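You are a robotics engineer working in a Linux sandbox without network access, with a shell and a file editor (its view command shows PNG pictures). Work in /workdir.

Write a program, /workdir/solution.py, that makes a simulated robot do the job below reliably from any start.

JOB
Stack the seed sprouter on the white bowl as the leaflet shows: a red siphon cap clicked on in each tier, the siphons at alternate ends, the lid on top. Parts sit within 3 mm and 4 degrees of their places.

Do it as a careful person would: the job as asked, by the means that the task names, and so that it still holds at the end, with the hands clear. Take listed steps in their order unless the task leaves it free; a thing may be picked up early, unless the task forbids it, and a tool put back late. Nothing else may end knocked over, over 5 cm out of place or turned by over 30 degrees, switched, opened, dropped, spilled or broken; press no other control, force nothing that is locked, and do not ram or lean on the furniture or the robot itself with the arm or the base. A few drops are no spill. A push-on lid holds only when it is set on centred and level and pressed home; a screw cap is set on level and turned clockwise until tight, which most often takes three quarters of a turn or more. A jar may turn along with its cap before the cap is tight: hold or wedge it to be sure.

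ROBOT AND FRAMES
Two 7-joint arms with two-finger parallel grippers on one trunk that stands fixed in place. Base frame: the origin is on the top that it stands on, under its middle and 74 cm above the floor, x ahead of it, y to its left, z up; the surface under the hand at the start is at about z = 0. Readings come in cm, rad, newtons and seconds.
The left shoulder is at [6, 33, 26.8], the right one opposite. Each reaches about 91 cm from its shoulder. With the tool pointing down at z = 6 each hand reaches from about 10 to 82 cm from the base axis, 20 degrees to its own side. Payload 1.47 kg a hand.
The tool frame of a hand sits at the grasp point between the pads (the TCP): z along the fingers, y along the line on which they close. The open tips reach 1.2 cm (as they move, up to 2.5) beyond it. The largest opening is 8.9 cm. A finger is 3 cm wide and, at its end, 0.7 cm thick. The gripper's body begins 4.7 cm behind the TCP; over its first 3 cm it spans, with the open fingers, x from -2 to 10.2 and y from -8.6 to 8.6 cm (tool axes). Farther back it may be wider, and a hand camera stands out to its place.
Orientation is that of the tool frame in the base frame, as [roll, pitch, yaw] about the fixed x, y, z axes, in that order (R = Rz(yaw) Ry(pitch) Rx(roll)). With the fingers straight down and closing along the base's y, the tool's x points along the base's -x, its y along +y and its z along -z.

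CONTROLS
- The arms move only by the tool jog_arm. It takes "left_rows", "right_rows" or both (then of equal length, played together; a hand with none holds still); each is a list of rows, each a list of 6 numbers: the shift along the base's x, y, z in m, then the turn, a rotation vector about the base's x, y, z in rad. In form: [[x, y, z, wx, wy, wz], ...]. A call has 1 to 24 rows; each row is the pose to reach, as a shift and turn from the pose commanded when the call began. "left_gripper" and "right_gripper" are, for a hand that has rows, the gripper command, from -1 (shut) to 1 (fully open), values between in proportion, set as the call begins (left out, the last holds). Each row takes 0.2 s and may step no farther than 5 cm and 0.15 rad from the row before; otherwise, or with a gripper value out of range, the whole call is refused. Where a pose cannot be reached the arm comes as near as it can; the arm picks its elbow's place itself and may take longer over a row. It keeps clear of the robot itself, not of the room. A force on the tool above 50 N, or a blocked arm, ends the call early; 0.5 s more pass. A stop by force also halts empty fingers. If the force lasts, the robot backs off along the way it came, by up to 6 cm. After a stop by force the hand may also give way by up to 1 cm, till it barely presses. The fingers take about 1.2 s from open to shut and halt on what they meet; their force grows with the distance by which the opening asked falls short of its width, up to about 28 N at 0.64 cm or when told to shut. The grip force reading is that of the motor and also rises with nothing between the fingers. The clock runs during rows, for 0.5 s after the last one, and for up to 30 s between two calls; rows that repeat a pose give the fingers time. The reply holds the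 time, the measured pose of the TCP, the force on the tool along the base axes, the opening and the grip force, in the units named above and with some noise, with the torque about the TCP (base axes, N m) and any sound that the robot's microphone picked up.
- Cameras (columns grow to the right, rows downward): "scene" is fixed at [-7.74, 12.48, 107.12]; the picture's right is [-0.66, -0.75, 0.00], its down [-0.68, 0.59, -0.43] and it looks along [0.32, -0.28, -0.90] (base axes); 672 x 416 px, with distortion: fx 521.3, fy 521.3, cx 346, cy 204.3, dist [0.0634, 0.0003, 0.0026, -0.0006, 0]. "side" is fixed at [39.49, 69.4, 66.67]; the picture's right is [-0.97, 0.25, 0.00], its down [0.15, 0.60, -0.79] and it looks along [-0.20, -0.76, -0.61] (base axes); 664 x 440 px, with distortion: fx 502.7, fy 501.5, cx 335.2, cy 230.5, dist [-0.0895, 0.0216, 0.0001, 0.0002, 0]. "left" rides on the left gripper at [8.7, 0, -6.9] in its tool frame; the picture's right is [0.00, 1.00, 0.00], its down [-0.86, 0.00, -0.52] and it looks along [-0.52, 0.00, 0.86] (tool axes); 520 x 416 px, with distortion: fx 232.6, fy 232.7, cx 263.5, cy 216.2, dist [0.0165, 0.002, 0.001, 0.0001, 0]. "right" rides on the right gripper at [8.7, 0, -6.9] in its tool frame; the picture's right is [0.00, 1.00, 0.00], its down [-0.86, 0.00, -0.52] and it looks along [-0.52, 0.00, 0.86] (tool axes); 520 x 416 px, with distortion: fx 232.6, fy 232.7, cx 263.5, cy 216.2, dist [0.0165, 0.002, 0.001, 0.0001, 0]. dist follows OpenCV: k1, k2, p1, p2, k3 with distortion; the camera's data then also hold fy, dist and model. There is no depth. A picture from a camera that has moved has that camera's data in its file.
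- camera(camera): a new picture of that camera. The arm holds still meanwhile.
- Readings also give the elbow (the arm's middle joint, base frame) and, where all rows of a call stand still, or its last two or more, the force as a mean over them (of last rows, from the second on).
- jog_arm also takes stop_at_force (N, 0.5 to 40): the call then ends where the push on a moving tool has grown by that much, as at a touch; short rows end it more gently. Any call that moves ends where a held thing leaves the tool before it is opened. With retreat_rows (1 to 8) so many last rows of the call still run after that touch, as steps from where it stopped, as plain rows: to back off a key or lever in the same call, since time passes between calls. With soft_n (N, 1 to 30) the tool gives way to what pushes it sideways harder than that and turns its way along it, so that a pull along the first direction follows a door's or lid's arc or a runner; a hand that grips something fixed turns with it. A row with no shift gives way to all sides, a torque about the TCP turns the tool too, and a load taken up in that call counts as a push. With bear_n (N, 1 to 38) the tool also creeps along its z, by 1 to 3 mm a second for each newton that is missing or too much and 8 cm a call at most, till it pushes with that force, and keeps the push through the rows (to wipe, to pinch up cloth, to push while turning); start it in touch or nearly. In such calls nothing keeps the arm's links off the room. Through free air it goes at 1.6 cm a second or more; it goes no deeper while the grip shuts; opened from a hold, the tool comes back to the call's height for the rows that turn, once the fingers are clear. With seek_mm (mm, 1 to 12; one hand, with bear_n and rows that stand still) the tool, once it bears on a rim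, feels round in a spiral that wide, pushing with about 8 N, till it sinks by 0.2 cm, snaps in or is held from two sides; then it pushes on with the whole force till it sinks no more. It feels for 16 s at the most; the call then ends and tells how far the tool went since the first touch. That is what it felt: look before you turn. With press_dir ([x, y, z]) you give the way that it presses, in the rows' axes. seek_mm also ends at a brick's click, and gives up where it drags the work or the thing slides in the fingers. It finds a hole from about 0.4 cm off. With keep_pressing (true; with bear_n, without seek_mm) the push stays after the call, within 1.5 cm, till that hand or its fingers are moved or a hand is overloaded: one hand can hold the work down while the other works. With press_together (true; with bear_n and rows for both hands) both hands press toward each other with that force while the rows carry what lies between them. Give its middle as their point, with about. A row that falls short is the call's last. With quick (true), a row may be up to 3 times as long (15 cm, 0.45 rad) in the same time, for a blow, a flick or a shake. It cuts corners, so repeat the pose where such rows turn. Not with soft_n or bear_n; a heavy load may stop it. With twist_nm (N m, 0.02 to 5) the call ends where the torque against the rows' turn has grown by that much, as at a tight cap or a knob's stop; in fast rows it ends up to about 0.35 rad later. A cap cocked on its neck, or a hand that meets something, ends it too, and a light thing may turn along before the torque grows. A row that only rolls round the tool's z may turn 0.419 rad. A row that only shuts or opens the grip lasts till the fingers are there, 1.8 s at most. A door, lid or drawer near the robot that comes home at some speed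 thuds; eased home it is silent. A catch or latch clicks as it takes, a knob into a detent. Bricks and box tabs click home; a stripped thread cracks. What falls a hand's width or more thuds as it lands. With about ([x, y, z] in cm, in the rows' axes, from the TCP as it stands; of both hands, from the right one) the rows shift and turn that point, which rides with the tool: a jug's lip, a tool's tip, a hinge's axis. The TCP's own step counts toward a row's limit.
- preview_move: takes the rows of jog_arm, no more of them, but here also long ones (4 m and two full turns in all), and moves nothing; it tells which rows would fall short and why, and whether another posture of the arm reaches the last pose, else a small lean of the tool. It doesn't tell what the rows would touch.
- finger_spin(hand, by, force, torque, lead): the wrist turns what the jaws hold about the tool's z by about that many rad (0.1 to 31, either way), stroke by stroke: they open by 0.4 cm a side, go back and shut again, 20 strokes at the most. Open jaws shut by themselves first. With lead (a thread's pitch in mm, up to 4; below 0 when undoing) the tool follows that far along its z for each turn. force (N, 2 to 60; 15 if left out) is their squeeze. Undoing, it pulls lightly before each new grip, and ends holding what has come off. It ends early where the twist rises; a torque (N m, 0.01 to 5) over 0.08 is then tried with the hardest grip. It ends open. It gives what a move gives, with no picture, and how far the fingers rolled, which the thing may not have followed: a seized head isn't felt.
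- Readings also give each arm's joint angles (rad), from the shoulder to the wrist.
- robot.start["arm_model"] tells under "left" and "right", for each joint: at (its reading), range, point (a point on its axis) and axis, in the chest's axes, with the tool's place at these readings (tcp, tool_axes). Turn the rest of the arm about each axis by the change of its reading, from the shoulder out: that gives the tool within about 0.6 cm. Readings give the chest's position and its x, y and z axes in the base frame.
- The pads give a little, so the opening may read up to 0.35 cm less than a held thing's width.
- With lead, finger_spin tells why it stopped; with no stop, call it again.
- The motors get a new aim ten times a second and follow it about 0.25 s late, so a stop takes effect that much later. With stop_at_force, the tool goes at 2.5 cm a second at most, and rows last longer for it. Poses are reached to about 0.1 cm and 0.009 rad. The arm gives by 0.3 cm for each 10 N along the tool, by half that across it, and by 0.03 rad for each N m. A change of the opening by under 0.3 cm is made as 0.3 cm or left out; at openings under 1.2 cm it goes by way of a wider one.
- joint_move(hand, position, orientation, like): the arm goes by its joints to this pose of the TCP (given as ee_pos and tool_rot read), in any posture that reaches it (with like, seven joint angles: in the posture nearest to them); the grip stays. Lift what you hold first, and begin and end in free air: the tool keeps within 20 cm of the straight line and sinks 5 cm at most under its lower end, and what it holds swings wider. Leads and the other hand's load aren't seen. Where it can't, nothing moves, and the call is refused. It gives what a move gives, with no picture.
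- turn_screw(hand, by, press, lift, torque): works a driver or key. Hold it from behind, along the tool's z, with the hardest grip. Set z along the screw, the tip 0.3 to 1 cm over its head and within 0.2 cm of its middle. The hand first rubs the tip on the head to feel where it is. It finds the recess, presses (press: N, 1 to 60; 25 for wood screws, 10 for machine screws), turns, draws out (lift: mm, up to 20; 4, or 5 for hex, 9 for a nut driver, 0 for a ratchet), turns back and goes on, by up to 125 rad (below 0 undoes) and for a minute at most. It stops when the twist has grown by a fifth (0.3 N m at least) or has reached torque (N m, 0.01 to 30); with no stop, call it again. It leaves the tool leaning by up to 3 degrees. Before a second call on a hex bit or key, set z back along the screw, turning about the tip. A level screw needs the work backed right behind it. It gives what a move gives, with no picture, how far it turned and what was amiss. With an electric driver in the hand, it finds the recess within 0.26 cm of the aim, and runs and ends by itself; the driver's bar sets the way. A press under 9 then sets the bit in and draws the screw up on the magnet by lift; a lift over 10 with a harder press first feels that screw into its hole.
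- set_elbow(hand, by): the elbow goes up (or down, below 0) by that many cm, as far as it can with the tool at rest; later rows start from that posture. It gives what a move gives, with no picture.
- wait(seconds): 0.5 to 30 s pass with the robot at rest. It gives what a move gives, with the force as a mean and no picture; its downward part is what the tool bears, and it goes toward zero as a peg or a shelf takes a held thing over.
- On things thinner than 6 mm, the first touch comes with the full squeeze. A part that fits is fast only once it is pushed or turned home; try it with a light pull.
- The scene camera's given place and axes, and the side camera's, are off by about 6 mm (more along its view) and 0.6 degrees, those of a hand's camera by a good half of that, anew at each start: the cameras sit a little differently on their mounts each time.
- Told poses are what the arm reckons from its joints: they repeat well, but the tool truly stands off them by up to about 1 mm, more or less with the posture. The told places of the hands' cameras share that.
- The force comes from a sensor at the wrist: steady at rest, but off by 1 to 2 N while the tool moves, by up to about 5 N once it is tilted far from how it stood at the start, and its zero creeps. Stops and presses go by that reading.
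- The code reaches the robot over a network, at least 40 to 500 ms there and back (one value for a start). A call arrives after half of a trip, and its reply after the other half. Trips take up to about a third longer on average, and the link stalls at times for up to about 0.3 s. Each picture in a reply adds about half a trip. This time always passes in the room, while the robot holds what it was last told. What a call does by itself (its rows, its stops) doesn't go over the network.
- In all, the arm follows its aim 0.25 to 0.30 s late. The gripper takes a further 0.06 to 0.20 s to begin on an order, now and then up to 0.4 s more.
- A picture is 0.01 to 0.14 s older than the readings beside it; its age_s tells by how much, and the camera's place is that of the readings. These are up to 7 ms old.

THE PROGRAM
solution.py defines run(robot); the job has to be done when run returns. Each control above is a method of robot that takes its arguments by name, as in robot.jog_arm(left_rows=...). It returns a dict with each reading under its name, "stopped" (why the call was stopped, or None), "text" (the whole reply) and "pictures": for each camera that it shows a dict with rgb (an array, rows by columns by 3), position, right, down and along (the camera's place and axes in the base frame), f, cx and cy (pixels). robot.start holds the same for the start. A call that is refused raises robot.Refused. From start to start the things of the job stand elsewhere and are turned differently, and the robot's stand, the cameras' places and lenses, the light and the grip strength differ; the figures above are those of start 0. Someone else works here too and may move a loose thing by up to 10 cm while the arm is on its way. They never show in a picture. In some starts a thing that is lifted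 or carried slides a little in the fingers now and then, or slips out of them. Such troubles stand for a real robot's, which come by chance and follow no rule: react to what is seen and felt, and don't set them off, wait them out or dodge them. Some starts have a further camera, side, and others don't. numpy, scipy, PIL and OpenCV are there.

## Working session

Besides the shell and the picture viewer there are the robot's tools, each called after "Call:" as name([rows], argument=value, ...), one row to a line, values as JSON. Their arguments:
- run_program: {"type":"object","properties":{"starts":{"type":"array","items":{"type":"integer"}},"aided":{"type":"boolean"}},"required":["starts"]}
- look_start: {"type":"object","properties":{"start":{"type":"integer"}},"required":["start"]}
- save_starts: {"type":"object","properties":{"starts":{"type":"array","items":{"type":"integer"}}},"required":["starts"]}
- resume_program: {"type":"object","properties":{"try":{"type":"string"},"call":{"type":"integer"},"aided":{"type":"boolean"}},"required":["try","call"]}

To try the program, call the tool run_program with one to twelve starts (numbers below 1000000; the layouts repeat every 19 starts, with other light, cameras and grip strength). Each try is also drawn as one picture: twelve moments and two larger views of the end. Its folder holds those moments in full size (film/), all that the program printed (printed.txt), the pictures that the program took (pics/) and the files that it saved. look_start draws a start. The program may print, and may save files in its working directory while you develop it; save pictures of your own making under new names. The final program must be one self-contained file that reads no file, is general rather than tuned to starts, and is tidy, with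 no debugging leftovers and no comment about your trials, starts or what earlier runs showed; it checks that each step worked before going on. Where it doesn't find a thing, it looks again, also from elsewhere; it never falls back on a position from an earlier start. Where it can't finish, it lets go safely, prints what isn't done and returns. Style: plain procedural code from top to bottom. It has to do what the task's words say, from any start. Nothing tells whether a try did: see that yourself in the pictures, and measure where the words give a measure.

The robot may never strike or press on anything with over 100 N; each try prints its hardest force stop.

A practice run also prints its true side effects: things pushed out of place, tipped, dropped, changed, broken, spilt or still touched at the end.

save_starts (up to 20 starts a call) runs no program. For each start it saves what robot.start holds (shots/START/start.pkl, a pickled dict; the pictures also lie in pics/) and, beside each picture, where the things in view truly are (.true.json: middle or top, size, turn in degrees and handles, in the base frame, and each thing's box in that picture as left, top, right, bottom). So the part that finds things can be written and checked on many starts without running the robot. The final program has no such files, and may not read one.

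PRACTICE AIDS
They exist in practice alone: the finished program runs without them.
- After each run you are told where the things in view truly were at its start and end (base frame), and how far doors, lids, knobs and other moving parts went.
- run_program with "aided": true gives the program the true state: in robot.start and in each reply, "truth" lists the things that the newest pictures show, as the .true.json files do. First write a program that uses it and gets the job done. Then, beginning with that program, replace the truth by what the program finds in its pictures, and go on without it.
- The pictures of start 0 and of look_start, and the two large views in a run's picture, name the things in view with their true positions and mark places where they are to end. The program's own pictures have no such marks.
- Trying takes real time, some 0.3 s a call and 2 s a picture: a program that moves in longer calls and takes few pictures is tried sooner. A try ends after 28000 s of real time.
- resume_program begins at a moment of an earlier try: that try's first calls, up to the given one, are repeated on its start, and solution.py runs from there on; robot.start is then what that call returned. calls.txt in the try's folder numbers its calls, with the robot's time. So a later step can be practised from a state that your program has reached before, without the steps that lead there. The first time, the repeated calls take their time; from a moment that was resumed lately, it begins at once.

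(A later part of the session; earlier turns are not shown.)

```bash
cd /workdir && cat src/e_handle.py
```

```text
# ---------------------------------------------------------------- taking and putting down

def holding(hand):
    load = state["load"][hand]
    return load is not None and HELD_GAP[load["kind"]][0] < opening(hand) < HELD_GAP[load["kind"]][1]


def tool_for(item, load):
    """The tool pose at which a thing that sits so in the hand has this pose."""
    R = item["R"] @ load["R"].T
    return item["p"] - R @ load["p"], R


def grip(item, p, R, gap, cost=0.0):
    """The option of taking a thing, and nothing with it, at this tool pose; one like a failed grip costs more."""
    between = ground_grid(-1.4, 1.5, -gap / 2, gap / 2, 0.2, tip_reach(gap) - 0.2) @ R.T + p
    if any(distance_to(near, between).min() < 0 for near in obstacles([item]) if np.linalg.norm(near["p"] - p) < 13):
        cost = np.inf
    for place, axes, blocked_at in state["failed"]:
        if np.linalg.norm(place - item["p"]) < 2.0:
            alike = abs(axes[:, 1] @ R[:, 1]) > 0.9
            if blocked_at is None:
                cost += alike * (1.0 + 1.5 * (angle_between(axes, R) < 15))
            elif lowest(p, R, gap) < blocked_at + 0.05:
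                cost += 3.0 + 3.0 * alike
    # Next to an arm's foot a leaning hand comes in aslant.
    cramped = min(np.linalg.norm((item["p"] - top)[:2]) for top in SHOULDER.values()) < 11.5
    load, way = in_tool(p, R, item), UP - cramped * R[:, 2] * [1, 1, 0]
    route = [(p, R), hover_over(p, R, gap, load, way=way)]
    return {"cost": cost, "load": load, "gap": gap, "approach": way, "route": route}


def forget(item):
    state["tiers"] = [tier for tier in state["tiers"] if tier is not item]
    state["caps"] = [cap for cap in state["caps"] if cap is not item]
    state["lid"] = None if state["lid"] is item else state["lid"]


def squared(load):
    """How a thing sits in the hand once the pads have drawn it to their middle and turned it flat to them."""
    R = load["R"]
    if load["kind"] == "tier":
        k = np.abs(R[1, :2]).argmax()
        normal = R[:, k] * np.sign(R[1, k])
        touched = -np.sign(load["p"][1]) * normal * ([HALF_LENGTH, HALF_WIDTH][k] - WALL / 2)
        twist = np.cross(normal, [0, 1, 0])
    else:
        touched = R[:, 2] * (load["kind"] == "lid")
        twist = np.cross(R[:, 2], unit(R[:, 2] * ([0, 1, 0] if abs(R[1, 2]) > 0.7 else [1, 0, 1])))
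    rotation = Rotation.from_rotvec(twist).as_matrix()
    return thing(load["kind"], (load["p"] + touched) * [1, 0, 1] - rotation @ touched, rotation @ R)


def firmness(middle, axis):
    """How well the pads cover a cap with this middle and axis in the tool frame, from 0 to 1."""
    points = middle[..., None, :] + np.linspace(-CAP_HALF, CAP_HALF, 23)[:, None] * axis
    by_ends = 0.5 * (abs(axis[1]) > 0.7)
    depth = np.minimum(PAD_HALF - np.abs(points[..., 0]), tip_reach(2 * CAP_RADIUS) + by_ends - points[..., 2])
    return np.clip(depth / 0.4, 0, 1).mean(-1)


def take(item, plan):
    """From the pose over a thing: go down, shut the fingers on it and lift it."""
    hand, way = plan["hand"], plan["approach"]
    p, R = tool_for(item, plan["load"])
    short = lower(hand, p, R, way=way) if settle(hand, p + way * (pose(hand)[0][2] - p[2]), R) else 9.0
    now = in_tool(*pose(hand), item)
    blocked = short > 0.3 and not (item["kind"] == "cap" and short < 1.2 and firmness(now["p"], now["R"][:, 2]) > 0.14)
    blocked_at = lowest(*pose(hand), opening(hand)) if blocked else None
    if short > 0.08:
        rise(hand, 0.1)
    if not blocked:
        set_gap(hand, 0)
        state["load"][hand] = squared(in_tool(*pose(hand), item))
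        log("   shut", opening(hand), force(hand), state["load"][hand]["p"])
    if holding(hand):
        forget(item)
        state["taken"] = item
    else:
        state["failed"].append((item["p"], R, blocked_at))
    jog(hand, pose(hand)[0] + way * (2.5 if way[:2].any() else 1.0), pace=0.3)
    if holding(hand):
        come_clear(hand)
    return holding(hand)


def clicked():
    return "snap" in state["heard"] or "click" in state["heard"]


def press(hand, newtons):
    """Press down harder and harder, easing off any side load, till a click is heard or this force is reached."""
    zero, way = force(hand), [np.zeros(3)]
    for _ in range(16):
        push = force(hand) - zero
        if clicked() or push[2] > newtons - 1:
            break
        shift = np.r_[np.clip(0.02 * push[:2], -0.15, 0.15), -np.clip(0.03 * (newtons - push[2]), 0.06, 0.2)]
        if call("jog_arm", **{hand + "_rows": [np.r_[shift / 100, 0, 0, 0].tolist()] * 2})["stopped"]:
            return
        way.append(way[-1] + shift)
        log("   press", pose(hand)[0], force(hand), state["heard"])
    call("jog_arm", **{hand + "_rows": [np.r_[(step - way[-1]) / 100, 0, 0, 0].tolist() for step in way[::-1]]})


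def let_go(hand):
    """Open the fingers a little and draw them straight up."""
    state["load"][hand] = None
    set_gap(hand, max(opening(hand) + 1.0, OPEN_GAP["tier"]))
    rise(hand, 3.5, pace=1.0)


def free_places(kind, spare=()):
    """The places where tiers or the lid once stood, and where there is room for such a thing now."""
    points = corners(kind) * [1, 1, 0] * (2.5 if kind == "cap" else 1) + UP
    return [place for place in state["places"] if (kind != "cap" or place["kind"] == "tier")
            and all(distance_to(item, placed(place, points)).min() > 0.2 for item in obstacles(spare))]


def put_back(hand):
    """Set down what a hand still holds, as it stood before, on a free place."""
    load = state["load"][hand]
    if holding(hand):
        come_clear(hand)
        options = []
        for place in free_places(load["kind"]):
            for yaw in range(0, 360, 30 if load["kind"] == "cap" else 180):
                if load["kind"] == "cap":
                    R = turn("z", yaw) @ state["taken"]["R"]
                    goal = thing("cap", place["p"] + UP * cap_height(R[2, 2]), R)
                else:
                    goal = thing(load["kind"], place["p"] + UP * DEPTH[load["kind"]], place["R"] @ turn("z", yaw))
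                p, R = tool_for(goal, load)
                options.append({"cost": np.linalg.norm(p - pose(hand)[0]) / 30,
                                "route": [(p, R), hover_over(p, R, opening(hand), load)]})
        plan = choose(hand, options, opening(hand), load)
        if plan:
            travel(plan)
        for _ in range(8):
            p, R = pose(hand)
            if not holding(hand) or jog(hand, p - UP * 4, pace=0.2, stop_at_force=3.5):
                break
    if load is not None:
        let_go(hand)


def check_load(hand, view):
    """See how the held thing sits in the fingers now; it may have slid.

    Of a cap, one picture cannot tell which way it slid, so one that did counts as not held well.
    """
    item, frame = held(hand), pose(hand)
    kind = item["kind"]
    doubt = np.array(SLIDE[kind])
    view = hide({**view, "free": view["near"]}, [state["leaflet"]] * (kind == "lid"))
    seen = fit([view], item, doubt, (6, 3, 2, 2), kind == "cap", frame)
    if kind == "cap":
        log("   cap in hand", in_tool(*frame, seen)["p"] - state["load"][hand]["p"], "found", seen["found"], off_truth(item))
        return seen["found"] > 0.5 and np.linalg.norm(seen["p"] - item["p"]) < 0.3
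    if seen["found"] < 0.85:
        slides = [np.array([x, 0, z, 0, pitch, 0]) for x in np.arange(-1.6, 1.7, 0.2) for z in np.arange(-0.6, 1.7, 0.3)
                  for pitch in np.arange(-0.21, 0.22, 0.035)]
        again = fit([view], moved(item, best_change(view, item, slides, frame, False), frame), doubt, frame=frame)
        seen = again if again["found"] > seen["found"] + 0.05 else seen
    log("   in hand", in_tool(*frame, seen)["p"], "shift", in_tool(*frame, seen)["p"] - state["load"][hand]["p"], "turn", np.degrees(Rotation.from_matrix(frame[1].T @ seen["R"] @ item["R"].T @ frame[1]).as_rotvec()), "found", seen["found"], seen["spread"], off_truth(seen))
    if well_seen(seen):
        state["load"][hand] = in_tool(*frame, seen)
    return well_seen(seen)


def look_pose(R, load):
    """Where, with these tool axes, the camera sees the stack's rim past what the hand holds."""
    top = stack_top()
    ahead, aside = unit(R[:, 0] * [1, 1, 0]), unit(R[:, 1] * [1, 1, 0])
    length, width = np.abs(np.array([ahead, aside]) @ top["R"][:, :2]) @ [HALF_LENGTH, HALF_WIDTH]
    offset = {"tier": (length - 1.5) * ahead + (width - 1.5) * np.sign(load["p"][1]) * aside + UP * 15,
              "cap": (length - 1.5) * ahead + UP * 15, "lid": 2.0 * ahead + UP * 21}[load["kind"]]
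    return top["p"] + offset - R @ CAMERA_PLACE, R


def seats(kind):
    """The ways in which the next thing of this kind may sit on the stack."""
    top = stack_top()
    if kind == "tier":
        return [tier_seat(state["level"])]
    if kind == "lid":
        return [thing("lid", top["p"] + UP * LID_PLATE, top["R"] @ turn("z", yaw)) for yaw in (0, 180)]
    return [thing("cap", placed(top, SPIGOT + UP * CAP_HALF), top["R"] @ turn("z", yaw)) for yaw in range(0, 360, 15)]


def seat_options(load):
    """Routes from a seat on the stack up to the pose for looking at it, for a thing that sits so in the hand."""
    options = []
    for way, seat in enumerate(seats(load["kind"])):
        p, R = tool_for(seat, load)
        askew = abs(R[:, 1] @ stack_top()["R"][:, 0]) if load["kind"] == "cap" else 0.0
        if askew < 0.3:
            options.append({"cost": 4 * askew, "way": way, "route": [(p, R), (p + UP * 4, R), look_pose(R, load)]})
    return options


def bring_to_stack(hand):
    """Carry the held thing to just over its seat, measuring both on the way; gives the seat, or None."""
    load = state["load"][hand]
    for _ in range(3):
        plan = choose(hand, seat_options(load), opening(hand))
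        before = stack_top()["p"]
        if not (plan and travel(plan) and holding(hand) and find_stack(hide(take_picture(hand), [held(hand)]))):
            return None
        if np.linalg.norm(stack_top()["p"] - before) < 1.5:
            break
    seat = seats(load["kind"])[plan["way"]]
    for _ in range(3):
        p, R = tool_for(seat, state["load"][hand])
        over = p + UP * (4.2 if load["kind"] == "cap" else 3.5)
        if jog(hand, np.r_[p[:2], max(pose(hand)[0][2] - 2, over[2])], R, pace=1.2) or not settle(hand, over, R):
            return None
        if not (holding(hand) and check_load(hand, take_picture(hand))):
            return None
        if np.linalg.norm(tool_for(seat, state["load"][hand])[0] - p) < 0.3:
            return seat
    return None


# ---------------------------------------------------------------- tiers and lid

def tray_grips(item):
    """Ways to hold the lid by its knob, or to pinch a tier's or the bowl's wall; the tool leans only where it has to.

    Best is a long side, 2 cm behind its middle: then the camera looks down inside the front wall and sees a clean rim.
    Held by an end wall, a tier is hard to measure, so that mostly serves to get it out of a tight place.
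    """
    if item["kind"] == "lid":
        tip, leans = tip_reach(2 * KNOB_RADIUS), (0, 20, -20, 35, -35)
        spots = [(min(abs(swing) / 10, 6), UP * 0.35, yaw + swing)
                 for yaw in (90, -90) for swing in (0, 15, -15, 45, -45, 90)]
    else:
        tip, leans = tip_reach(WALL), (0, 25, -25)
        spots = [(cost, [-ahead * way, side * (HALF_WIDTH - WALL / 2), -2.0], 90 - 90 * way)
                 for ahead, cost in ((2, 0), (4, 1.5), (0, 2), (-2, 2), (-4, 3)) for side in (1, -1) for way in (1, -1)]
        spots += [(DETOUR, [end * (HALF_LENGTH - WALL / 2), aside, -2.0], yaw)
                  for end, aside in ((-1, 0), (-1, 2), (-1, -2), (1, 2), (1, -2)) for yaw in (90, -90)]
    options = []
    for lean in leans:
        for cost, spot, yaw in spots:
            R = tool_axes(yaw, lean)
            p = spot + UP * PAD_HALF * abs(R[2, 0]) - tip * R[:, 2]
            options.append(grip(item, placed(item, p), item["R"] @ R, OPEN_GAP[item["kind"]], cost + abs(lean) / 4))
    return options


def tray_plan(item, hand):
    """The best grip with which this hand can take a tier or the lid; with one that cannot seat it, it is only moved."""
    options = tray_grips(item)
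    onward = [(k, seat["route"]) for k, option in enumerate(options) for seat in seat_options(option["load"])]
    costs = best_postures(hand, [route for _, route in onward], 1.0, None, [item], -0.5)[0]
    for k, option in enumerate(options):
        seating = [cost for (owner, _), cost in zip(onward, costs) if owner == k]
        option["cost"] += busy_penalty(hand) + min([DETOUR] + seating)
    return choose(hand, options, OPEN_GAP[item["kind"]], spare=[item])


def take_tray(item):
    """Pick up a tier or the lid, unless it has been moved since it was inspected; gives the hand that holds it."""
    for _ in range(3):
        plan = cheapest(tray_plan(item, hand) for hand in HANDS) if inspect_tray(item) else None
        log("  grip", plan and (plan["hand"], plan["cost"], plan["load"]["p"], plan["posture"]))
        if plan is None or not travel(plan):
            break
        set_gap(plan["hand"], plan["gap"])
        before = dict(item)
        shift = measure_tray(take_picture(plan["hand"]), item)
        if shift is not None and shift < 0.5 and angle_between(item["R"], before["R"]) < 4:
            item.update(before)
            if tilt_of(item["R"]) < 2 and item["p"][2] < BOARD + DEPTH[item["kind"]] + 0.5 and plan["cost"] < DETOUR:
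                state["places"].append({**item, "p": item["p"] - UP * DEPTH[item["kind"]]})
            return plan["hand"] if take(item, plan) else None
    return None


def nest(hand):
    """Lower the held tier or lid till its foot is inside the rim below, and let go of it.

    Each foot has a little play, which is used to draw the stack plumb over the bowl.
    """
    for nudge in NUDGES:
        seat = bring_to_stack(hand)
        if seat is None:
            return False
        p, R = tool_for(seat, state["load"][hand])
        aim_at = p + [*nudge, 0]
        settle(hand, aim_at + UP * 1.3, R)
        short = lower(hand, aim_at - UP * 0.4, R) - 0.4 if holding(hand) else 0.0
        log("  nest", short, state["read"][hand + "_ft_torque"])
        if not holding(hand):
            return False
        if -0.3 < short < 0.33:
            drawn = {"p": seat["p"] + UP * short - 0.8 * off_plumb(seat),
                     "R": turn("z", -0.7 * off_heading(seat)) @ seat["R"]}
            settle(hand, *tool_for(drawn, state["load"][hand]))
            log("  pull", off_heading(seat), pose(hand)[0] - p, force(hand))
            let_go(hand)
            return True
        rise(hand, 3.0)
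    return False


def on_stack(kind, view):
    """The tier or lid that lies on the stack, if one does, and whether it is seated there."""
    seat = seats(kind)[0]
    seen = fit([view], seat, (1, 1, 0.5, 0.05, 0.05, 0.1), rim_only=True)
    if not well_seen(seen, 0.8):
        rough = find_trays([view], kind, seat["p"][2], box_round(seat, 7), 1)[0]
        again = fit([view], same_way(rough, seat), (2, 2, 1.5, 0.2, 0.2, 0.2), (20, 12, 6, 3, 2, 2))
        seen = again if again["found"] > seen["found"] + 0.05 else seen
    off = in_tool(seat["p"], seat["R"], seen)
    log("  on stack", kind, off["p"], "yaw", yaw_of(off["R"]), "tilt", tilt_of(seen["R"]), "found", seen["found"], seen["spread"], off_truth(seen))
    if not well_seen(seen) or off["p"][2] < -2.0:
        return None, False
    seated = abs(off["p"][2]) < 0.25 and tilt_of(seen["R"]) < 1.6 and np.linalg.norm(off["p"][:2]) < 1.0
    return seen, seated and (kind == "lid" or spigot_votes(view, seen) > -1)


def check_top(kind, attempt, hand):
    """Look whether the next tier, or the lid, sits on the stack as it should; one that does not is noted as loose."""
    view = look_down(seats(kind)[0]["p"], 18, [hand]) or look_down(seats(kind)[0]["p"], 18)
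    seen, seated = on_stack(kind, view) if view else (None, False)
    if seated and kind == "lid":
        log("  lid off plumb", off_plumb(seen), off_heading(seen))
        seated = max(np.linalg.norm(off_plumb(seen)), abs(off_heading(seen)) / 10) < 0.22 + 0.05 * attempt
    state["astray"] = None if seated else seen
    if view and seen is None:
        find_stack(view)
    if seated and kind == "tier":
        state["level"] += 1
        note_stack(seen)
    return seated


def stack_tier(attempt):
    """Stack the next tier; the one nearest to the caps goes first, which makes room for handling them."""
    caps = np.mean([cap["p"] for cap in state["caps"]] or [np.zeros(3)], axis=0)
    tiers = sorted(state["tiers"], key=lambda tier: np.linalg.norm(tier["p"] - caps))
    hand = take_tray(state["astray"] or tiers[attempt // 2 % len(tiers)]) if tiers else None
    return hand is not None and nest(hand) and check_top("tier", attempt, hand)


def close_lid(attempt):
    hand = take_tray(state["lid"]) if state["lid"] else None
    return hand is not None and nest(hand) and check_top("lid", attempt, hand)
```

```bash
cd /workdir && cat src/d_look.py
```

```text
# ---------------------------------------------------------------- looking about

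def busy_penalty(hand):
    """It is worth a little to go on with the arm that is at work."""
    return 0.6 * (np.abs(joints(hand) - PARKED).max() < 0.2)


def aim(target, eyes, hands=HANDS, most=22.0):
    """A plan to put a hand camera at one of these (cost, place), with the target well in its picture."""
    options = []
    for cost, place in eyes:
        sight = unit(target - place)
        for lean in (CAMERA_SLANT, 12.0, -8.0):
            for yaw in range(0, 360, 30):
                R = tool_axes(yaw, lean)
                off = np.degrees(np.arccos(min(1.0, sight @ R @ CAMERA_ALONG)))
                if off < most and sight @ R @ CAMERA_DOWN < 0.15:
                    options.append({"cost": cost + off / 50, "route": [(place - R @ CAMERA_PLACE, R)]})
    return cheapest(choose(hand, [{**option, "cost": option["cost"] + busy_penalty(hand)} for option in options],
                           WIDE, floor=SAFE_HEIGHT + 0.4) for hand in hands)


def look(plan):
    if not (plan and travel(plan)):
        return None
    set_gap(plan["hand"], WIDE)
    return take_picture(plan["hand"])


def look_down(target, height, hands=HANDS):
    eyes = [(np.hypot(x, y) / 3 + up / 5, target + [x, y, height + up])
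            for x, y in ((0, 0), (3, 0), (0, 3), (0, -3), (7, 0)) for up in (0, 4)]
    return look(aim(target, eyes, hands))


def nearer_hand(item):
    return "left" if item["p"][1] > 0 else "right"


def box_round(item, reach):
    x, y, _ = item["p"]
    return x - reach, x + reach, y - reach, y + reach


def same_way(item, like):
    """These things look the same after half a turn: take the way round that is nearer to the known one."""
    return item if item["R"][:, 0] @ like["R"][:, 0] > 0 else {**item, "R": item["R"] @ turn("z", 180)}


def well_seen(item, share=0.6):
    return item is not None and item["found"] > share and item["spread"] < 0.25


def stack_top():
    return stack_parts()[-1]


def off_plumb(item):
    return (item["p"] - state["plumb"]["p"]) * [1, 1, 0]


def off_heading(item):
    """By how many degrees a tier or the lid is out of line with the bowl."""
    return wrap(2 * (yaw_of(item["R"]) - yaw_of(state["plumb"]["R"]))) / 2


def note_stack(top):
    """The bowl is reckoned from the top rim; its own pose is kept as the plumb till the whole stack has moved."""
    yaw = yaw_of(top["R"]) + 180 * max(state["level"] - 1, 0)
    state["bowl"] = thing("bowl", top["p"] - UP * TIER_RISE * state["level"], turn("z", yaw))
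    if state["level"] == 0 or np.linalg.norm(off_plumb(top)) > 0.5 or abs(off_heading(top)) > 0.8 + state["level"]:
        state["plumb"] = state["bowl"]


def find_stack(view):
    """Measure the stack's top rim anew; someone may have shifted it."""
    top = stack_top()
    doubt = (1, 1, 0.1, 0.003, 0.003, 0.1)
    seen = fit([view], top, doubt, rim_only=True)
    if not well_seen(seen, 0.75):
        view = hide(view, [state["leaflet"]])
        rough = find_trays([view], top["kind"], top["p"][2], box_round(top, 12), 1)[0]
        again = fit([view], same_way(rough, top), doubt, rim_only=True)
        seen = again if again["found"] > seen["found"] else seen
    log("   stack", seen["p"], yaw_of(seen["R"]), "shift", seen["p"] - top["p"], "found", seen["found"], seen["spread"], "tilt", tilt_of(seen["R"]), off_truth(seen))
    if not well_seen(seen, 0.55) or abs(seen["p"][2] - top["p"][2]) > 0.5:
        return False
    note_stack(seen)
    return True


def extra_views():
    """Pictures from over the corners and the middle of the table."""
    views = []
    for x, y in ((22, 40), (45, 45), (33, 0), (14, -14), (24, state["side"] + 14), (48, state["side"] + 16)):
        views.append(look_down(np.array([x, y, 0.0]), 34))
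    return [view for view in views if view]


def survey(thorough=False):
    """Find roughly all that is not stacked yet; tells whether all of it was found."""
    views = extra_views() if thorough else []
    for hand in sorted(HANDS, key=busy_penalty) * 2:
        go_to(hand, LOOKOUT)
    for hand in HANDS:
        set_gap(hand, WIDE)
        views.append(take_picture(hand))
    if state["leaflet"] is None:
        state["leaflet"] = find_leaflet(views)
        state["side"], state["end"] = find_table_ends(views)
        if state["leaflet"] is not None:
            state["front"] = state["leaflet"]["p"][0] + LEAFLET_DEPTH
    views = [hide(view, [state["leaflet"]]) for view in views]
    table = (6, state["front"] - 5, state["side"] + 3, state["end"] - 3)
    lid = find_trays(views, "lid", BOARD + DEPTH["lid"], table, 1)[0]
    state["lid"] = lid if lid["score"] > 0.55 else None
    if state["level"] == 0 and state["astray"] is None:
        bowl = find_trays([hide(view, [state["lid"]]) for view in views], "bowl", BOWL_HEIGHT, table, 1)[0]
        if bowl["score"] > 0.5 and (state["bowl"] is None or np.linalg.norm(bowl["p"] - state["bowl"]["p"]) > 3):
            state["bowl"] = same_way(bowl, state["bowl"] or bowl)
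    others = [hide(view, stack_parts() + [state["lid"]]) for view in views]
    tiers = find_trays(others, "tier", BOARD + DEPTH["tier"], table, 5)
    taken = [item["p"] for item in stack_parts() + [state["lid"]] if item is not None] + list(SHOULDER.values())
    state["tiers"] = [tier for tier in tiers if tier["score"] > 0.42
                      and all(np.linalg.norm((tier["p"] - p)[:2]) > 6 for p in taken)][:3 - state["level"]]
    state["caps"] = []
    for view in sorted(views, key=lambda view: eye(view)[1]):
        for spot in red_spots(hide(view, stack_parts()), 1.5):
            x, y, _ = spot["p"]
            known = [cap for cap in state["caps"] if cap["source"] is not view]
            if -12 < x < state["front"] + 3 and state["side"] - 3 < y < state["end"] + 1:
                if all(np.linalg.norm(cap["p"] - spot["p"]) > 3 for cap in known):
                    state["caps"].append({**thing("cap", spot["p"], np.eye(3)), "source": view})
    log("survey", *[(t["kind"], t["p"], round(t["score"], 2)) for t in [lid] + tiers], "caps", [c["p"] for c in state["caps"]], "bowl", state["bowl"] and state["bowl"]["p"], state["side"], state["end"])
    return all_found()


def all_found():
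    loose = len(state["tiers"]) + len(state["caps"]) + (state["lid"] is not None) + (state["astray"] is not None)
    return state["bowl"] is not None and loose + state["level"] + state["clicked"] + state["capped"] >= 7


def bowl_views(hand):
    """Where to look at the bowl from: near and far, off the picture's middle, and from both long sides."""
    bowl = state["bowl"]
    outward = heading_of(bowl["p"] - SHOULDER[hand])
    views = []
    for yaw, aside, height in ((130, 0, 17), (0, 11, 24), (0, -11, 24), (-130, 0, 19)):
        options = []
        for swing in (0, 20, -20, 40, -40):
            for lean in (CAMERA_SLANT, 18.0):
                R = tool_axes(outward + yaw + swing, lean)
                # Next to the robot's post the camera has to keep ahead of the bowl.
                for ahead in (0, 4, 8):
                    route = [(bowl["p"] + [ahead, 0, height] + aside * R[:, 1] - R @ CAMERA_PLACE, R)]
                    options.append({"cost": abs(swing) / 40 + (lean < 20) + ahead / 3, "route": route})
        views.append(options)
    for side in (90, -90):
        options = []
        for swing in (0, 15, -15, 30, -30):
            for slant in (44, 36):
                R = tool_axes(yaw_of(bowl["R"]) + side + swing, CAMERA_SLANT - slant)
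                route = [(bowl["p"] - R @ (22 * CAMERA_ALONG + CAMERA_PLACE), R)]
                options.append({"cost": abs(swing) / 30 + (slant < 40), "route": route})
        views.insert(1 if (yaw_of(bowl["R"]) + side - outward) % 360 < 180 else -1, options)
    return views


def calibrate(hand):
    """Learn how the hand's camera really sits, from the bowl; also see on which side the bowl's blue dot is."""
    sightings, plans = [], bowl_views(hand)
    for options in plans:
        view = look(choose(hand, options, WIDE, floor=SAFE_HEIGHT + 0.4))
        if view is None:
            continue
        view = hide(view, [state["leaflet"], state["lid"]])
        rough = same_way(find_trays([view], "bowl", BOWL_HEIGHT, box_round(state["bowl"], 12), 1)[0], state["bowl"])
        seen = fit([view], rough, (2, 2, 1, 0.02, 0.02, 0.2), rim_only=True)
        log("   bowl", seen["p"], yaw_of(seen["R"]), rough["score"], seen["found"], seen["spread"])
        if rough["score"] > 0.4 and np.linalg.norm((rough["p"] - state["bowl"]["p"])[:2]) > 3:
            state["bowl"] = rough
            return False
        if well_seen(seen):
            sightings.append((view, seen["edges"][0]))
    if len(sightings) < 4:
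        return False
    bowl, agree = fit_mount(hand, state["bowl"], sightings)
    if not agree:
        state["mount"][hand] = np.zeros(6)
        return False
    state["dot"] += sum(dot_votes(view, bowl) for view, _ in sightings)
    note_stack(bowl)
    return True


def measure_tray(view, item):
    """A loose tier or the lid in a near picture, wherever it now stands."""
    kind = item["kind"]
    masked = hide(view, [o for o in obstacles([item]) if o["kind"] in ("leaflet", "bowl")])
    seen = fit([view], item, STANDING[kind])
    if not well_seen(seen, 0.8):
        for rough in find_trays([masked], kind, item["p"][2], box_round(item, 12), 2):
            taken = any(np.linalg.norm((rough["p"] - o["p"])[:2]) < 4 for o in obstacles([item]) if o["kind"] == kind)
            for doubt in (STANDING[kind], (3, 3, 3, 0.3, 0.3, 0.3)) if rough["score"] > 0.35 and not taken else ():
                again = fit([view], same_way(rough, item), doubt, (20, 12, 6, 3, 2, 2))
                seen = again if again["found"] > seen["found"] + 0.05 else seen
    log("  ", kind, seen["p"], yaw_of(seen["R"]), "tilt", tilt_of(seen["R"]), "shift", seen["p"] - item["p"], "found", seen["found"], seen["spread"], off_truth(seen))
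    if not well_seen(seen):
        return None
    shift = np.linalg.norm((seen["p"] - item["p"])[:2])
    item.update(p=seen["p"], R=seen["R"])
    return shift


def inspect_tray(item):
    """Look at a loose tier or the lid from straight above; of a tier, also see at which end its spigot is."""
    votes = 0.0
    for height in (18, 21, 16, 24):
        view = look_down(item["p"], height, [nearer_hand(item)]) or look_down(item["p"], height)
        shift = measure_tray(view, item) if view else None
        if shift is None or shift > 2.5:
            continue
        votes += spigot_votes(view, item) if item["kind"] == "tier" else 9.0
        if abs(votes) > 1.5:
            item["R"] = item["R"] @ turn("z", 0 if votes > 0 else 180)
            return True
    return False


def nearest_spot(view, cap, reach=12.0):
    """The red spot that is this cap, and none of the others."""
    others = [c for c in state["caps"] if c is not cap]
    spots = red_spots(hide(view, [state["leaflet"]]), cap["p"][2])
    if state["clicked"] == state["level"] or cap["p"][2] < BOWL_HEIGHT:
        spots = [s for s in spots if all(sample(hide(view, stack_parts())["free"], s["pixel"][None]) > 0)]
    spots = [s for s in spots if np.linalg.norm(s["p"] - cap["p"]) < min(
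        [reach] + [max(d, 12 * (d > 2.5)) for d in (np.linalg.norm((s["p"] - c["p"])[:2]) for c in others)])]
    return min(spots, key=lambda spot: np.linalg.norm(spot["p"] - cap["p"]), default=None)


def cap_eyes(cap, views, ends):
    """Places to see a cap from: in free sight, well apart from the earlier ones and, if asked, facing an end."""
    eyes = []
    blocking = obstacles([cap])
    for slant in (0, 20, 35, 48):
        for heading in range(0, 360, 30) if slant else (0,):
            way = turn("z", heading) @ turn("y", slant) @ UP
            line = cap["p"] + np.linspace(1.5, 16, 20)[:, None] * way
            nearest = min([np.degrees(np.arccos(min(1, way @ unit(eye(view) - cap["p"])))) for view in views] + [40])
            room = min([distance_to(item, line).min() for item in blocking] + [1.6])
            facing = abs(way @ cap["R"][:, 2]) if ends else 1.0
            if room > 0.4 and nearest > 18 and facing > 0.45:
                cost = (40 - nearest) / 12 + 2.5 * (1.6 - room) + 8 * max(0.72 - facing, 0)
                cost += 0 if views else slant / 30
                eyes += [(cost, cap["p"] + 19 * way), (cost + 0.5, cap["p"] + 23 * way)]
    return eyes


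def inspect_cap(cap, hands=HANDS):
    """Look at a cap from several sides till its place and axis are known; also try to see which end is open."""
    views, spots, missed, known = [], [], [], False
    for looks in range(7):
        plan = aim(cap["p"], cap_eyes(cap, views + missed, known), [views[0]["name"]] if views else hands)
        if known and (plan is None or plan["cost"] > 6 or len(views) > 3):
            break
        if plan is None and views:
            hands, views, spots = [other(views[0]["name"])], [], []
            continue
        view = look(plan)
        if view is None:
            continue
        spot = nearest_spot(view, cap)
        if spot is None:
            missed.append(view)
            if len(missed) > 1:
                return False
            continue
        if np.linalg.norm(spot["p"] - cap["p"]) > 2.5:
            views, spots, known = [], [], False
            cap["p"] = spot["p"]
            continue
        views, spots = views + [view], spots + [spot]
        if len(views) == 1:
            cap["p"] = spot["p"]
            continue
        seen = fit_cap(views[-3:], spots[-3:])
        log("   cap", seen["p"], seen["R"][:, 2], "found", seen["found"], seen["spread"], off_truth(seen))
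        known = well_seen(seen, 0.7 if looks < 3 else 0.55) and seen["p"][2] > 0.3
        if not known:
            views, spots = views[-1:], spots[-1:]
            continue
        votes = sum(hole_votes(view, seen) for view in views)
        cap.update(p=seen["p"], R=seen["R"] @ turn("x", 0 if votes >= 0 else 180), sure=abs(votes) >= 0.8)
        if cap["sure"]:
            break
    return known
```

```bash
cd /workdir && cat src/c_vision.py
```

```text
# ---------------------------------------------------------------- pictures

def placed(item, points):
    return points @ item["R"].T + item["p"]


def moved(item, change, frame=None):
    """The thing shifted and turned in its own frame, or in another one."""
    origin, axes = frame or (item["p"], item["R"])
    rotation = Rotation.from_rotvec(axes @ change[3:]).as_matrix()
    return {**item, "p": origin + axes @ change[:3] + rotation @ (item["p"] - origin), "R": rotation @ item["R"]}


def held(hand):
    """What a hand holds, in the base frame."""
    p, R = pose(hand)
    load = state["load"][hand]
    return thing(load["kind"], p + R @ load["p"], R @ load["R"])


def in_tool(p, R, item):
    return thing(item["kind"], (item["p"] - p) @ R, R.T @ item["R"])


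def corners(kind):
    """Points whose hull is the thing; for all but a cap, the first ring of them is the rim."""
    if kind == "cap":
        angles = np.linspace(0, 2 * np.pi, 32, endpoint=False)
        rings = ((CAP_RADIUS, -CAP_HALF), (CAP_RADIUS, CAP_HALF - 0.12), (CAP_RADIUS - 0.12, CAP_HALF))
        return np.vstack([np.c_[r * np.cos(angles), r * np.sin(angles), np.full(32, z)] for r, z in rings])
    if kind == "leaflet":
        side = ((-1, 0), (LEAFLET_DEPTH, 0), (LEAFLET_SLOPE + 2, LEAFLET_HEIGHT), (LEAFLET_SLOPE - 0.5, LEAFLET_HEIGHT))
        return np.array([(x, s * (LEAFLET_HALF + 1), z) for x, z in side for s in (-1, 1)])
    rings = ((0, 0), (0, FOOT - DEPTH[kind]), (WALL, -DEPTH[kind]))
    return np.vstack([np.c_[outline(inset), np.full(len(outline()), z)] for inset, z in rings])


def in_camera(view, points):
    camera = moved(view["told"], state["mount"][view["name"]])
    return (points - camera["p"]) @ camera["R"]


def eye(view):
    return moved(view["told"], state["mount"][view["name"]])["p"]


def project(view, points):
    v = in_camera(view, points)
    x, y = np.clip(np.moveaxis(v[..., :2] / np.maximum(v[..., 2:], 0.05), -1, 0), -30, 30)
    k1, k2, p1, p2, k3 = view["dist"]
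    r2 = np.minimum(x * x + y * y, 2.5)
    gain = 1 + r2 * (k1 + r2 * (k2 + r2 * k3))
    bent = [x * gain + 2 * p1 * x * y + p2 * (r2 + 2 * x * x), y * gain + p1 * (r2 + 2 * y * y) + 2 * p2 * x * y]
    return np.stack(bent, -1) * view["focal"] + view["centre"]


def ray(view, pixel):
    K = np.array([[view["focal"][0], 0, view["centre"][0]], [0, view["focal"][1], view["centre"][1]], [0, 0, 1]])
    flat = cv2.undistortPoints(np.array([[pixel]], float), K, view["dist"])[0, 0]
    return unit(moved(view["told"], state["mount"][view["name"]])["R"] @ np.r_[flat, 1])


def sample(image, pixels):
    return map_coordinates(image, [pixels[..., 1], pixels[..., 0]], order=1, output=np.float32)


def cover(view, mask, points):
    """Blank out what lies behind the hull of these points."""
    ahead = points[in_camera(view, points)[:, 2] > 0.5]
    if len(ahead) >= 3:
        cv2.fillConvexPoly(mask, cv2.convexHull(project(view, ahead).round().astype(np.int32)), 0)


def past_hand(view, hand):
    """1 where the camera's own hand is not in the way."""
    mask = np.zeros(view["shape"], np.float32)
    mask[3:-3, 3:-3] = 1
    p, R = pose(hand)
    inner, tip = opening(hand) / 2, tip_reach(opening(hand))
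    finger = ((-0.05, tip + 0.12), (0.8, tip + 0.12), (1.55, tip - 2), (1.7, tip - 4), (-0.05, -4.7))
    link = ((1.9, tip - 4.0), (4.6 - inner / 4, -4.7), (0, -4.7))
    for part in (finger, link):
        for side in (-1, 1):
            cover(view, mask, np.array([(x, side * (inner + y), z) for x in (-1.6, 1.6) for y, z in part]) @ R.T + p)
    cover(view, mask, np.array([(x, y, z) for x in (-3.0, 3.2) for y in (-6, 6) for z in (-4.55, -7)]) @ R.T + p)
    return mask


def past_robot(view, hand):
    """1 where no part of the robot is in the way."""
    mask = view["near"].copy()
    star = unit(np.array([v for v in np.ndindex(3, 3, 3) if v != (1, 1, 1)]) - 1.0)
    balls = list(zip(POST_BALLS[:, :3], POST_BALLS[:, 3]))
    for arm in HANDS:
        centres, radii, _, links = robot_balls(arm, joints(arm), opening(arm))
        balls += [(c, r + 0.5) for c, r, link in zip(centres[0], radii, links) if arm != hand or link <= 2]
    for centre, radius in balls:
        cover(view, mask, np.maximum(centre + radius * star, [-np.inf, -np.inf, 0.0]))
    return mask


def take_picture(name):
    """A picture with maps of how green, white and red it is when set against the table's wood."""
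    call("wait", seconds=0.5)
    return read_picture(name, call("camera", camera=name)["pictures"][name])


def read_picture(name, shot):
    p, R = pose(name)
    told = thing("camera", p + R @ CAMERA_PLACE, R @ np.c_[[0, 1, 0], CAMERA_DOWN, CAMERA_ALONG])
    view = {"name": name, "told": told, "shape": shot["rgb"].shape[:2],
            "focal": np.array([shot["f"], shot.get("fy", shot["f"])]), "centre": np.array([shot["cx"], shot["cy"]]),
            "dist": np.array(shot.get("dist", np.zeros(5)), float)}
    view["near"] = past_hand(view, name)
    view["free"] = past_robot(view, name)
    rgb = cv2.GaussianBlur(np.asarray(shot["rgb"], np.float32), (0, 0), 0.7)
    if name not in state["wood"]:
        pixels = project(view, ground_grid(10, 60, -45, 50, 1.0, 0.0))
        colours = np.stack([sample(rgb[..., k], pixels) for k in range(3)], -1)[sample(view["free"], pixels) > 0.5]
        colours = (colours + 1) / (colours[:, :1] + 1)
        warm = colours[(colours[:, 1] < 0.97) & (colours[:, 1] > 0.55)]
        state["wood"][name] = np.median(warm[warm[:, 2] <= np.percentile(warm[:, 2], 75)], axis=0)
    r, g, b = np.moveaxis(rgb / state["wood"][name], -1, 0)
    plain = 0.68 * r + 0.32 * b
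    view["bright"] = r
    view["blue"] = np.log((b + 6) / (r + 6))
    view["amount"] = {"green": g - plain, "white": b - r, "red": (r - g) / np.sqrt(r + g + 20)}
    green = np.clip((np.log((g + 6) / (plain + 6)) - 0.08) / 0.2, 0, 1)
    view["share"] = {"green": green, "white": np.clip((view["blue"] - 0.06) / 0.2, 0, 1) * (1 - green),
                     "red": np.clip((np.log((r + 6) / (g + 6)) - 0.1) / 0.4, 0, 1)}
    return view


def hide(view, items):
    """The same picture with these things blanked out."""
    mask = view["free"].copy()
    for item in items:
        if item is not None:
            cover(view, mask, placed(item, corners(item["kind"]) * 1.04))
    return {**view, "free": mask}


def ground_grid(x0, x1, y0, y1, cell, z):
    y, x = np.meshgrid(np.arange(y0, y1, cell), np.arange(x0, x1, cell))
    return np.stack([x, y, np.full(x.shape, z)], -1)


def from_above(views, colour, grid):
    """How much of a colour the points of a grid show (0.5 where no picture has them), and which are seen."""
    total, weight = np.zeros((2,) + grid.shape[:-1], np.float32)
    for view in views:
        pixels = project(view, grid)
        steep = np.abs(unit(grid - eye(view))[..., 2]) ** 12 * (sample(view["free"], pixels) > 0.99)
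        total += steep * sample(view["share"][colour], pixels)
        weight += steep
    return np.where(weight > 0, total / (weight + 1e-20), 0.5).astype(np.float32), weight > 0


# ---------------------------------------------------------------- fitting outlines

def hull_points(view, item, local):
    """Points of a thing evenly along the outline that these corners make in a picture, and the outline's normals."""
    v = in_camera(view, placed(item, local))
    flat = v[:, :2] / np.maximum(v[:, 2:], 0.5)
    a = cv2.convexHull(flat.astype(np.float32), returnPoints=False)[:, 0]
    b = np.roll(a, -1)
    length = np.linalg.norm(flat[b] - flat[a], axis=1)
    ends = np.cumsum(length)
    along = np.linspace(0, ends[-1], 48 if item["kind"] == "cap" else 180, endpoint=False)
    k = np.searchsorted(ends, along, side="right")
    share = ((ends[k] - along) / length[k] / v[a[k], 2])[:, None]
    share /= share + ((along - ends[k] + length[k]) / length[k] / v[b[k], 2])[:, None]
    return local[b[k]] + share * (local[a[k]] - local[b[k]]), unit(flat[b[k]] - flat[a[k]])[:, ::-1] * [1, -1]


def contour(view, item, rim_only):
    """Where a thing's colour ends in a picture; a tier's glossy wall shows no green at a grazing angle."""
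    local = corners(item["kind"])
    if item["kind"] == "cap":
        points, normals = hull_points(view, item, local)
        use = (points[:, 2] < 0.1 - CAP_HALF) | (not rim_only)
        return points[use], normals[use]
    rim, low = hull_points(view, item, local[:len(outline())]), hull_points(view, item, local)
    points, normals = np.vstack([rim[0], low[0]]), np.vstack([rim[1], low[1]])
    outward = unit(np.sign(points) * np.maximum(np.abs(points) - [HALF_LENGTH - CORNER, HALF_WIDTH - CORNER, 9], 0))
    facing = (unit((eye(view) - item["p"]) @ item["R"] - points) * outward).sum(1)
    grazing, plain = (0.17, 0.32) if item["kind"] == "tier" else (0.0, -0.1)
    use = np.where(np.arange(len(points)) < len(rim[0]), facing < grazing,
                   (facing > plain) & (points[:, 2] < -1e-6) & (not rim_only))
    return points[use], normals[use]


def edge_points(view, item, reach, rim_only):
    """Where a thing's outline runs in a picture: its own points, their pixels and normals, and how many were sought."""
    points, normals = contour(view, item, rim_only)
    pixels = project(view, placed(item, points))
    use = (sample(view["free"], pixels + 3 * normals) > 0.99) & (sample(view["free"], pixels - 3 * normals) > 0.99)
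    points, pixels, normals = points[use], pixels[use], normals[use]
    steps = np.arange(-reach - 4, reach + 4.1, 0.25)
    across = pixels[:, None] + steps[:, None] * normals[:, None]
    colour = COLOUR[item["kind"]]
    share = sample(view["share"][colour], across)
    profile = share if reach > 2 else sample(view["amount"][colour], across)
    fall = -gaussian_filter1d(profile, 3, axis=1, order=1)
    fall *= (sample(view["free"], across) > 0.99) * (1 - 0.4 * (steps / reach) ** 2 * (reach > 2))
    best = fall[:, 16:-16].argmax(1) + 16
    rows = np.arange(len(best))
    before, peak, after = fall[rows, best - 1], fall[rows, best], fall[rows, best + 1]
    offset = steps[best] + 0.125 * np.clip((after - before) / np.maximum(2 * peak - before - after, 1e-6), -1, 1)
    good = (share[rows, best - 8] - share[rows, best + 12] > 0.25) & (peak >= np.maximum(before, after))
    return points[good], (pixels + offset[:, None] * normals)[good], normals[good], len(points)


def edge_errors(view, item, edges):
    points, pixels, normals, _ = edges
    return ((project(view, placed(item, points)) - pixels) * normals).sum(1)


def softened(errors, scale):
    """Errors far over the scale count less and less."""
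    return np.sign(errors) * scale * np.sqrt(np.log1p((errors / scale) ** 2))


def fit(views, item, doubt, reaches=(12, 6, 3, 2, 2), rim_only=False, frame=None):
    """Lay a thing's outline on the pictures' edges; doubt tells how far each of its six freedoms may be off.

    The result also holds the share of the outline that was found, and how well that fixes its place.
    """
    doubt = np.array(doubt, float)
    blur = BLUR * (2.4 if item["kind"] == "cap" else 1)
    change = np.zeros(7)        # the seventh is how far blur and shade shift all edges outward

    def errors(x):
        now = moved(item, x[:6] * doubt, frame)
        return np.concatenate([edge_errors(view, now, e) + blur * x[6] for view, e in zip(views, edges)])

    for reach in reaches:
        edges = [edge_points(view, moved(item, change[:6] * doubt, frame), reach, rim_only) for view in views]
        solution = least_squares(lambda x: np.r_[softened(errors(x), max(0.6, reach / 3)), x], change, max_nfev=25)
        change = solution.x
    left = np.abs(errors(change))
    J = solution.jac[:-7, :6][left < 1]
    spread = np.sqrt(np.diag(np.linalg.inv(J.T @ J + np.eye(6)))) * doubt
    sought = max(sum(e[3] for e in edges), 8 if item["kind"] == "cap" else 20)
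    return {**moved(item, change[:6] * doubt, frame), "found": (left < 1).sum() / sought, "edges": edges,
            "error": np.minimum(np.r_[left, np.abs(change)], 2).mean(), "spread": np.linalg.norm(spread[:3])}


def best_change(view, item, changes, frame, rim_only):
    """Of these changes, the one that best lays a thing's outline on the edge of its colour."""
    points, normals = contour(view, item, rim_only)
    pixels = project(view, np.array([placed(moved(item, change, frame), points) for change in changes]))
    share, score = view["share"][COLOUR[item["kind"]]], 0.0
    for width in (2, 4) if item["kind"] == "cap" else (3, 8):
        inner, outer = pixels - width * normals, pixels + width * normals
        seen = sample(view["free"], inner) * sample(view["free"], outer)
        score += (sample(share, inner) - sample(share, outer)) * seen
    return changes[score.sum(1).argmax()]


def fit_mount(hand, bowl, sightings):
    """Correct a hand camera's told place from the bowl's rim in several pictures.

    Gives the bowl as it then stands, and whether all the pictures agree.
    """
    bowl = thing("bowl", [*bowl["p"][:2], BOWL_HEIGHT], turn("z", yaw_of(bowl["R"])))

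    def errors(x):
        state["mount"][hand] = x[:6] * MOUNT_DOUBT
        now = moved(bowl, x[7:13] * STANDING["bowl"])
        return [edge_errors(view, {**now, "p": now["p"] + ARM_DOUBT * off}, edges) + BLUR * x[6]
                for (view, edges), off in zip(sightings, x[13:].reshape(-1, 3))]

    x = np.zeros(13 + 3 * len(sightings))
    for scale in (8.0, 0.8):
        x = least_squares(lambda x: np.r_[softened(np.concatenate(errors(x)), scale), x], x, max_nfev=30).x
    left = np.array([np.median(np.abs(e)) for e in errors(x)])
    log("   mount", hand, state["mount"][hand][:3], np.degrees(state["mount"][hand][3:]), "bias", BLUR * x[6], left, moved(bowl, x[7:13] * STANDING["bowl"])["p"], "arm", np.abs(x[13:]).max() * ARM_DOUBT)
    return moved(bowl, x[7:13] * STANDING["bowl"]), left.max() < 0.7 and np.abs(x[13:]).max() < 6


# ---------------------------------------------------------------- finding things

def find_trays(views, kind, height, box, count):
    """The best places for a bowl, tier or lid within a box (x0, x1, y0, y1), each with its score."""
    cell, level = 0.4, height - (1.5 if kind == "tier" else 0)
    grid = ground_grid(box[0] - 10, box[1] + 10, box[2] - 10, box[3] + 10, cell, level)
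    image = from_above(views, COLOUR[kind], grid)[0]
    stamp = ground_grid(-10.4, 10.5, -10.4, 10.5, cell, 0.0)
    if kind == "tier":
        glare = from_above(views, "white", grid)[0]
        bonus = np.minimum(cv2.blur(image, (25, 25)) - 0.5, 0)
        image = np.maximum(image, np.minimum(image + glare, 0.7))
    else:
        green, seen = from_above(views, "green", grid + UP * (1.0 if kind == "lid" else -2.0))
        knob = np.minimum(cv2.dilate(cv2.blur(green * seen, (3, 3)), np.ones((7, 7))), 0.8)
        bonus = 0.6 * (knob - 0.8 if kind == "lid" else -knob)
    yaws = np.arange(0, 180, 6)
    scores = []
    for yaw in yaws:
        d = across_outline(stamp @ turn("z", yaw))
        inner, outer = (d < -0.2) & (d > -2.5), (d > 0.2) & (d < 1.6)
        kernel = (inner / inner.sum() - 0.8 * outer / outer.sum()).astype(np.float32)
        scores.append(cv2.filter2D(image, -1, kernel) + bonus)
    scores = np.array(scores)[:, 25:-25, 25:-25]
    grid = grid[25:-25, 25:-25]
    found = []
    for _ in range(count):
        k, i, j = np.unravel_index(scores.argmax(), scores.shape)
        found.append({**thing(kind, [*grid[i, j, :2], height], turn("z", yaws[k])), "score": scores[k, i, j]})
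        scores[:, across_outline((grid - found[-1]["p"]) @ found[-1]["R"]) < 3.5] = -1
    return found


def find_leaflet(views):
    """The leaflet is a long white sheet whose lower edge stands on the table, facing the robot."""
    grid = ground_grid(25, 80, -60, 70, 0.5, 0.0)
    image = from_above(views, "white", grid)[0]
    stamp = ground_grid(-10, 10.1, -26, 26.1, 0.5, 0.0)
    best = (-np.inf, None)
    for yaw in np.arange(-16, 17, 1.0):
        x, y, _ = np.moveaxis(stamp @ turn("z", yaw), -1, 0)
        inner = (x > 0) & (x < 2) & (np.abs(y) < LEAFLET_HALF)
        outer = (np.abs(x) < 2) & (np.abs(y) < LEAFLET_HALF + 3) & ~inner
        score = cv2.filter2D(image, -1, (inner / inner.sum() - outer / outer.sum()).astype(np.float32))
        if score.max() > best[0]:
            best = (score.max(), thing("leaflet", grid.reshape(-1, 3)[score.argmax()], turn("z", yaw)))
    log("leaflet", best[0], best[1]["p"], yaw_of(best[1]["R"]))
    return best[1] if best[0] > 0.4 else None


def find_table_ends(views):
    """How far the wood runs to the right, where a wall stands, and to the left."""
    grid = ground_grid(12, 42, -90, 90, 1.0, 0.0)
    white, seen = from_above(views, "white", grid)
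    wood = ((white < 0.25) & seen).mean(0) > 0.35
    return grid[0, wood, 1].min() + 1.5, grid[0, wood, 1].max()


def red_spots(view, height):
    """Cap-sized red spots: each with its place at this height, its pixel and its outline."""
    count, labels, stats, centres = cv2.connectedComponentsWithStats(
        ((view["share"]["red"] > 0.7) & (view["free"] > 0)).astype(np.uint8))
    spots = []
    for k in np.flatnonzero(stats[1:count, 4] >= 5) + 1:
        direction = ray(view, centres[k])
        p = eye(view) + direction * (height - eye(view)[2]) / min(direction[2], -0.1)
        area = stats[k, 4] * (in_camera(view, p)[2] / view["focal"][0]) ** 2
        if 0.5 < area < 16 and view["share"]["red"][labels == k].max() > 0.99:
            hull = cv2.convexHull(np.argwhere(labels == k)[:, ::-1].astype(np.float32))[:, 0]
            spots.append({"p": p, "pixel": hull.min(0) / 2 + hull.max(0) / 2, "hull": hull, "area": area})
    return spots


def fit_cap(views, spots):
    """A cap from its spot in each of two or more pictures, with either end taken for the shut one."""
    across = [np.eye(3) - np.outer(d, d) for d in (ray(view, spot["pixel"]) for view, spot in zip(views, spots))]
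    p = np.linalg.solve(sum(across), sum(M @ eye(view) for M, view in zip(across, views)))
    angles = np.linspace(0, 2 * np.pi, 16, endpoint=False)
    ways = np.array([np.cos(angles), np.sin(angles)])

    def misfit(cap):
        gaps = [(project(view, placed(cap, corners("cap"))) @ ways).max(0) - (spot["hull"] @ ways).max(0)
                for view, spot in zip(views, spots)]
        return sum(np.var(gap[:8] + gap[8:]) for gap in gaps)

    caps = []
    for tilts, lean_doubt in (((0,), 0.01), ((90,), 0.01), ((30, 60), 0.3)):
        guesses = [thing("cap", p, turn("z", yaw) @ turn("y", tilt)) for tilt in tilts for yaw in range(0, 360, 12)]
        guess = min(guesses, key=misfit)
        level = (p, turn("z", np.degrees(np.arctan2(-guess["R"][0, 1], guess["R"][1, 1]))))
        cap = fit(views, guess, (1, 1, 1, 0.01, lean_doubt, 0.5), (4, 3, 2, 2), frame=level)
        leaning = 15 < tilt_of(cap["R"]) % 90 < 75
        if leaning or lean_doubt < 0.1:
            caps.append((cap["found"] - cap["error"] / 3 - 0.06 * leaning, cap))
    log("   cap fits", [(round(tilt_of(c["R"])), round(c["found"], 2), round(c["error"], 2)) for _, c in caps])
    cap = max(caps, key=lambda pair: pair[0])[1]
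    tilt, heading = tilt_of(cap["R"]), heading_of(cap["R"][:, 2])
    return {**cap, "R": turn("z", heading) @ turn("y", tilt if 15 < tilt % 90 < 75 else 90 * round(tilt / 90))}


def hole_votes(view, cap):
    """Above 0 where the picture shows that the cap's z points to its shut end, below 0 for the reverse.

    The open end has a hole that is darker than the wall on either side of it.
    """
    sight = unit(eye(view) - cap["p"]) @ cap["R"]
    end, across = np.sign(sight[2]), unit(np.cross(UP, sight) + [1e-3, 0, 0])
    a, b = np.meshgrid([-0.66, 0.66, -0.25, -0.12, 0, 0.12, 0.25], np.linspace(-0.3, 0.3, 7))
    patch = UP * end * CAP_HALF + a[..., None] * across + b[..., None] * np.cross(UP, across)
    pixels = project(view, placed(cap, patch))
    if sample(view["free"], pixels).min() < 0.99 or sample(view["share"]["red"], pixels[:, :2]).mean(0).min() < 0.3:
        return 0.0
    bright = sample(view["bright"], pixels)
    ratio = np.percentile(bright[:, 2:], 20) / bright[:, :2].mean(0).min()
    log("   end", end, "facing", abs(sight[2]), "ratio", ratio) if abs(sight[2]) > 0.33 else None
    return end * np.clip((ratio - 0.87) / 0.12, -1, 1) * np.clip((abs(sight[2]) - 0.33) / 0.22, 0, 1)


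def spigot_votes(view, tier):
    """Above 0 where the spigot is at the tier's +x end: it is round, and the ribs stop short of it."""
    marks = []
    for end in (1, -1):
        patch = ground_grid(4.0, 6.3, -3.2, 3.21, 0.08, -3.5) * [end, 1, 1]
        pixels = project(view, placed(tier, patch))
        if sample(view["free"], pixels).mean() < 0.95:
            return 0.0
        image = np.log(sample(view["bright"], pixels) + 10)
        side, strips = np.abs(patch[0, :, 1]), image.mean(0)
        ribs = np.abs(strips - gaussian_filter1d(strips, 3))[(side > 1.4) & (side < 3)].mean()
        marks.append(np.log((np.abs(image[4:] - image[:-4])[:, side < 1.0].mean() + 1e-3) / (ribs + 1e-3)))
    log("   spigot", marks[0] - marks[1])
    return marks[0] - marks[1]


def dot_votes(view, bowl):
    """Above 0 where the picture shows that the bowl's blue dot is on its -y wall, below 0 for the reverse."""
    angles = np.linspace(0, 2 * np.pi, 12, endpoint=False)
    for side in (-1, 1):
        middle = np.array([0.0, side * HALF_WIDTH, -BOWL_HEIGHT / 2])
        disc = middle + 0.55 * np.c_[np.cos(angles), np.zeros(12), np.sin(angles)]
        pixels = project(view, placed(bowl, np.array([disc, disc + [2.3, 0, 0], disc - [2.3, 0, 0]])))
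        facing = unit(eye(view) - placed(bowl, middle)) @ bowl["R"][:, 1] * side
        if facing > 0.25 and sample(view["free"], pixels).min() > 0.99:
            blue = sample(view["blue"], pixels).mean(1)
            log("   dot side", side, "facing", facing, blue[0] - blue[1:].mean())
            return -side * np.clip((blue[0] - blue[1:].mean() - 0.12) / 0.1, -1, 1)
    return 0.0
```

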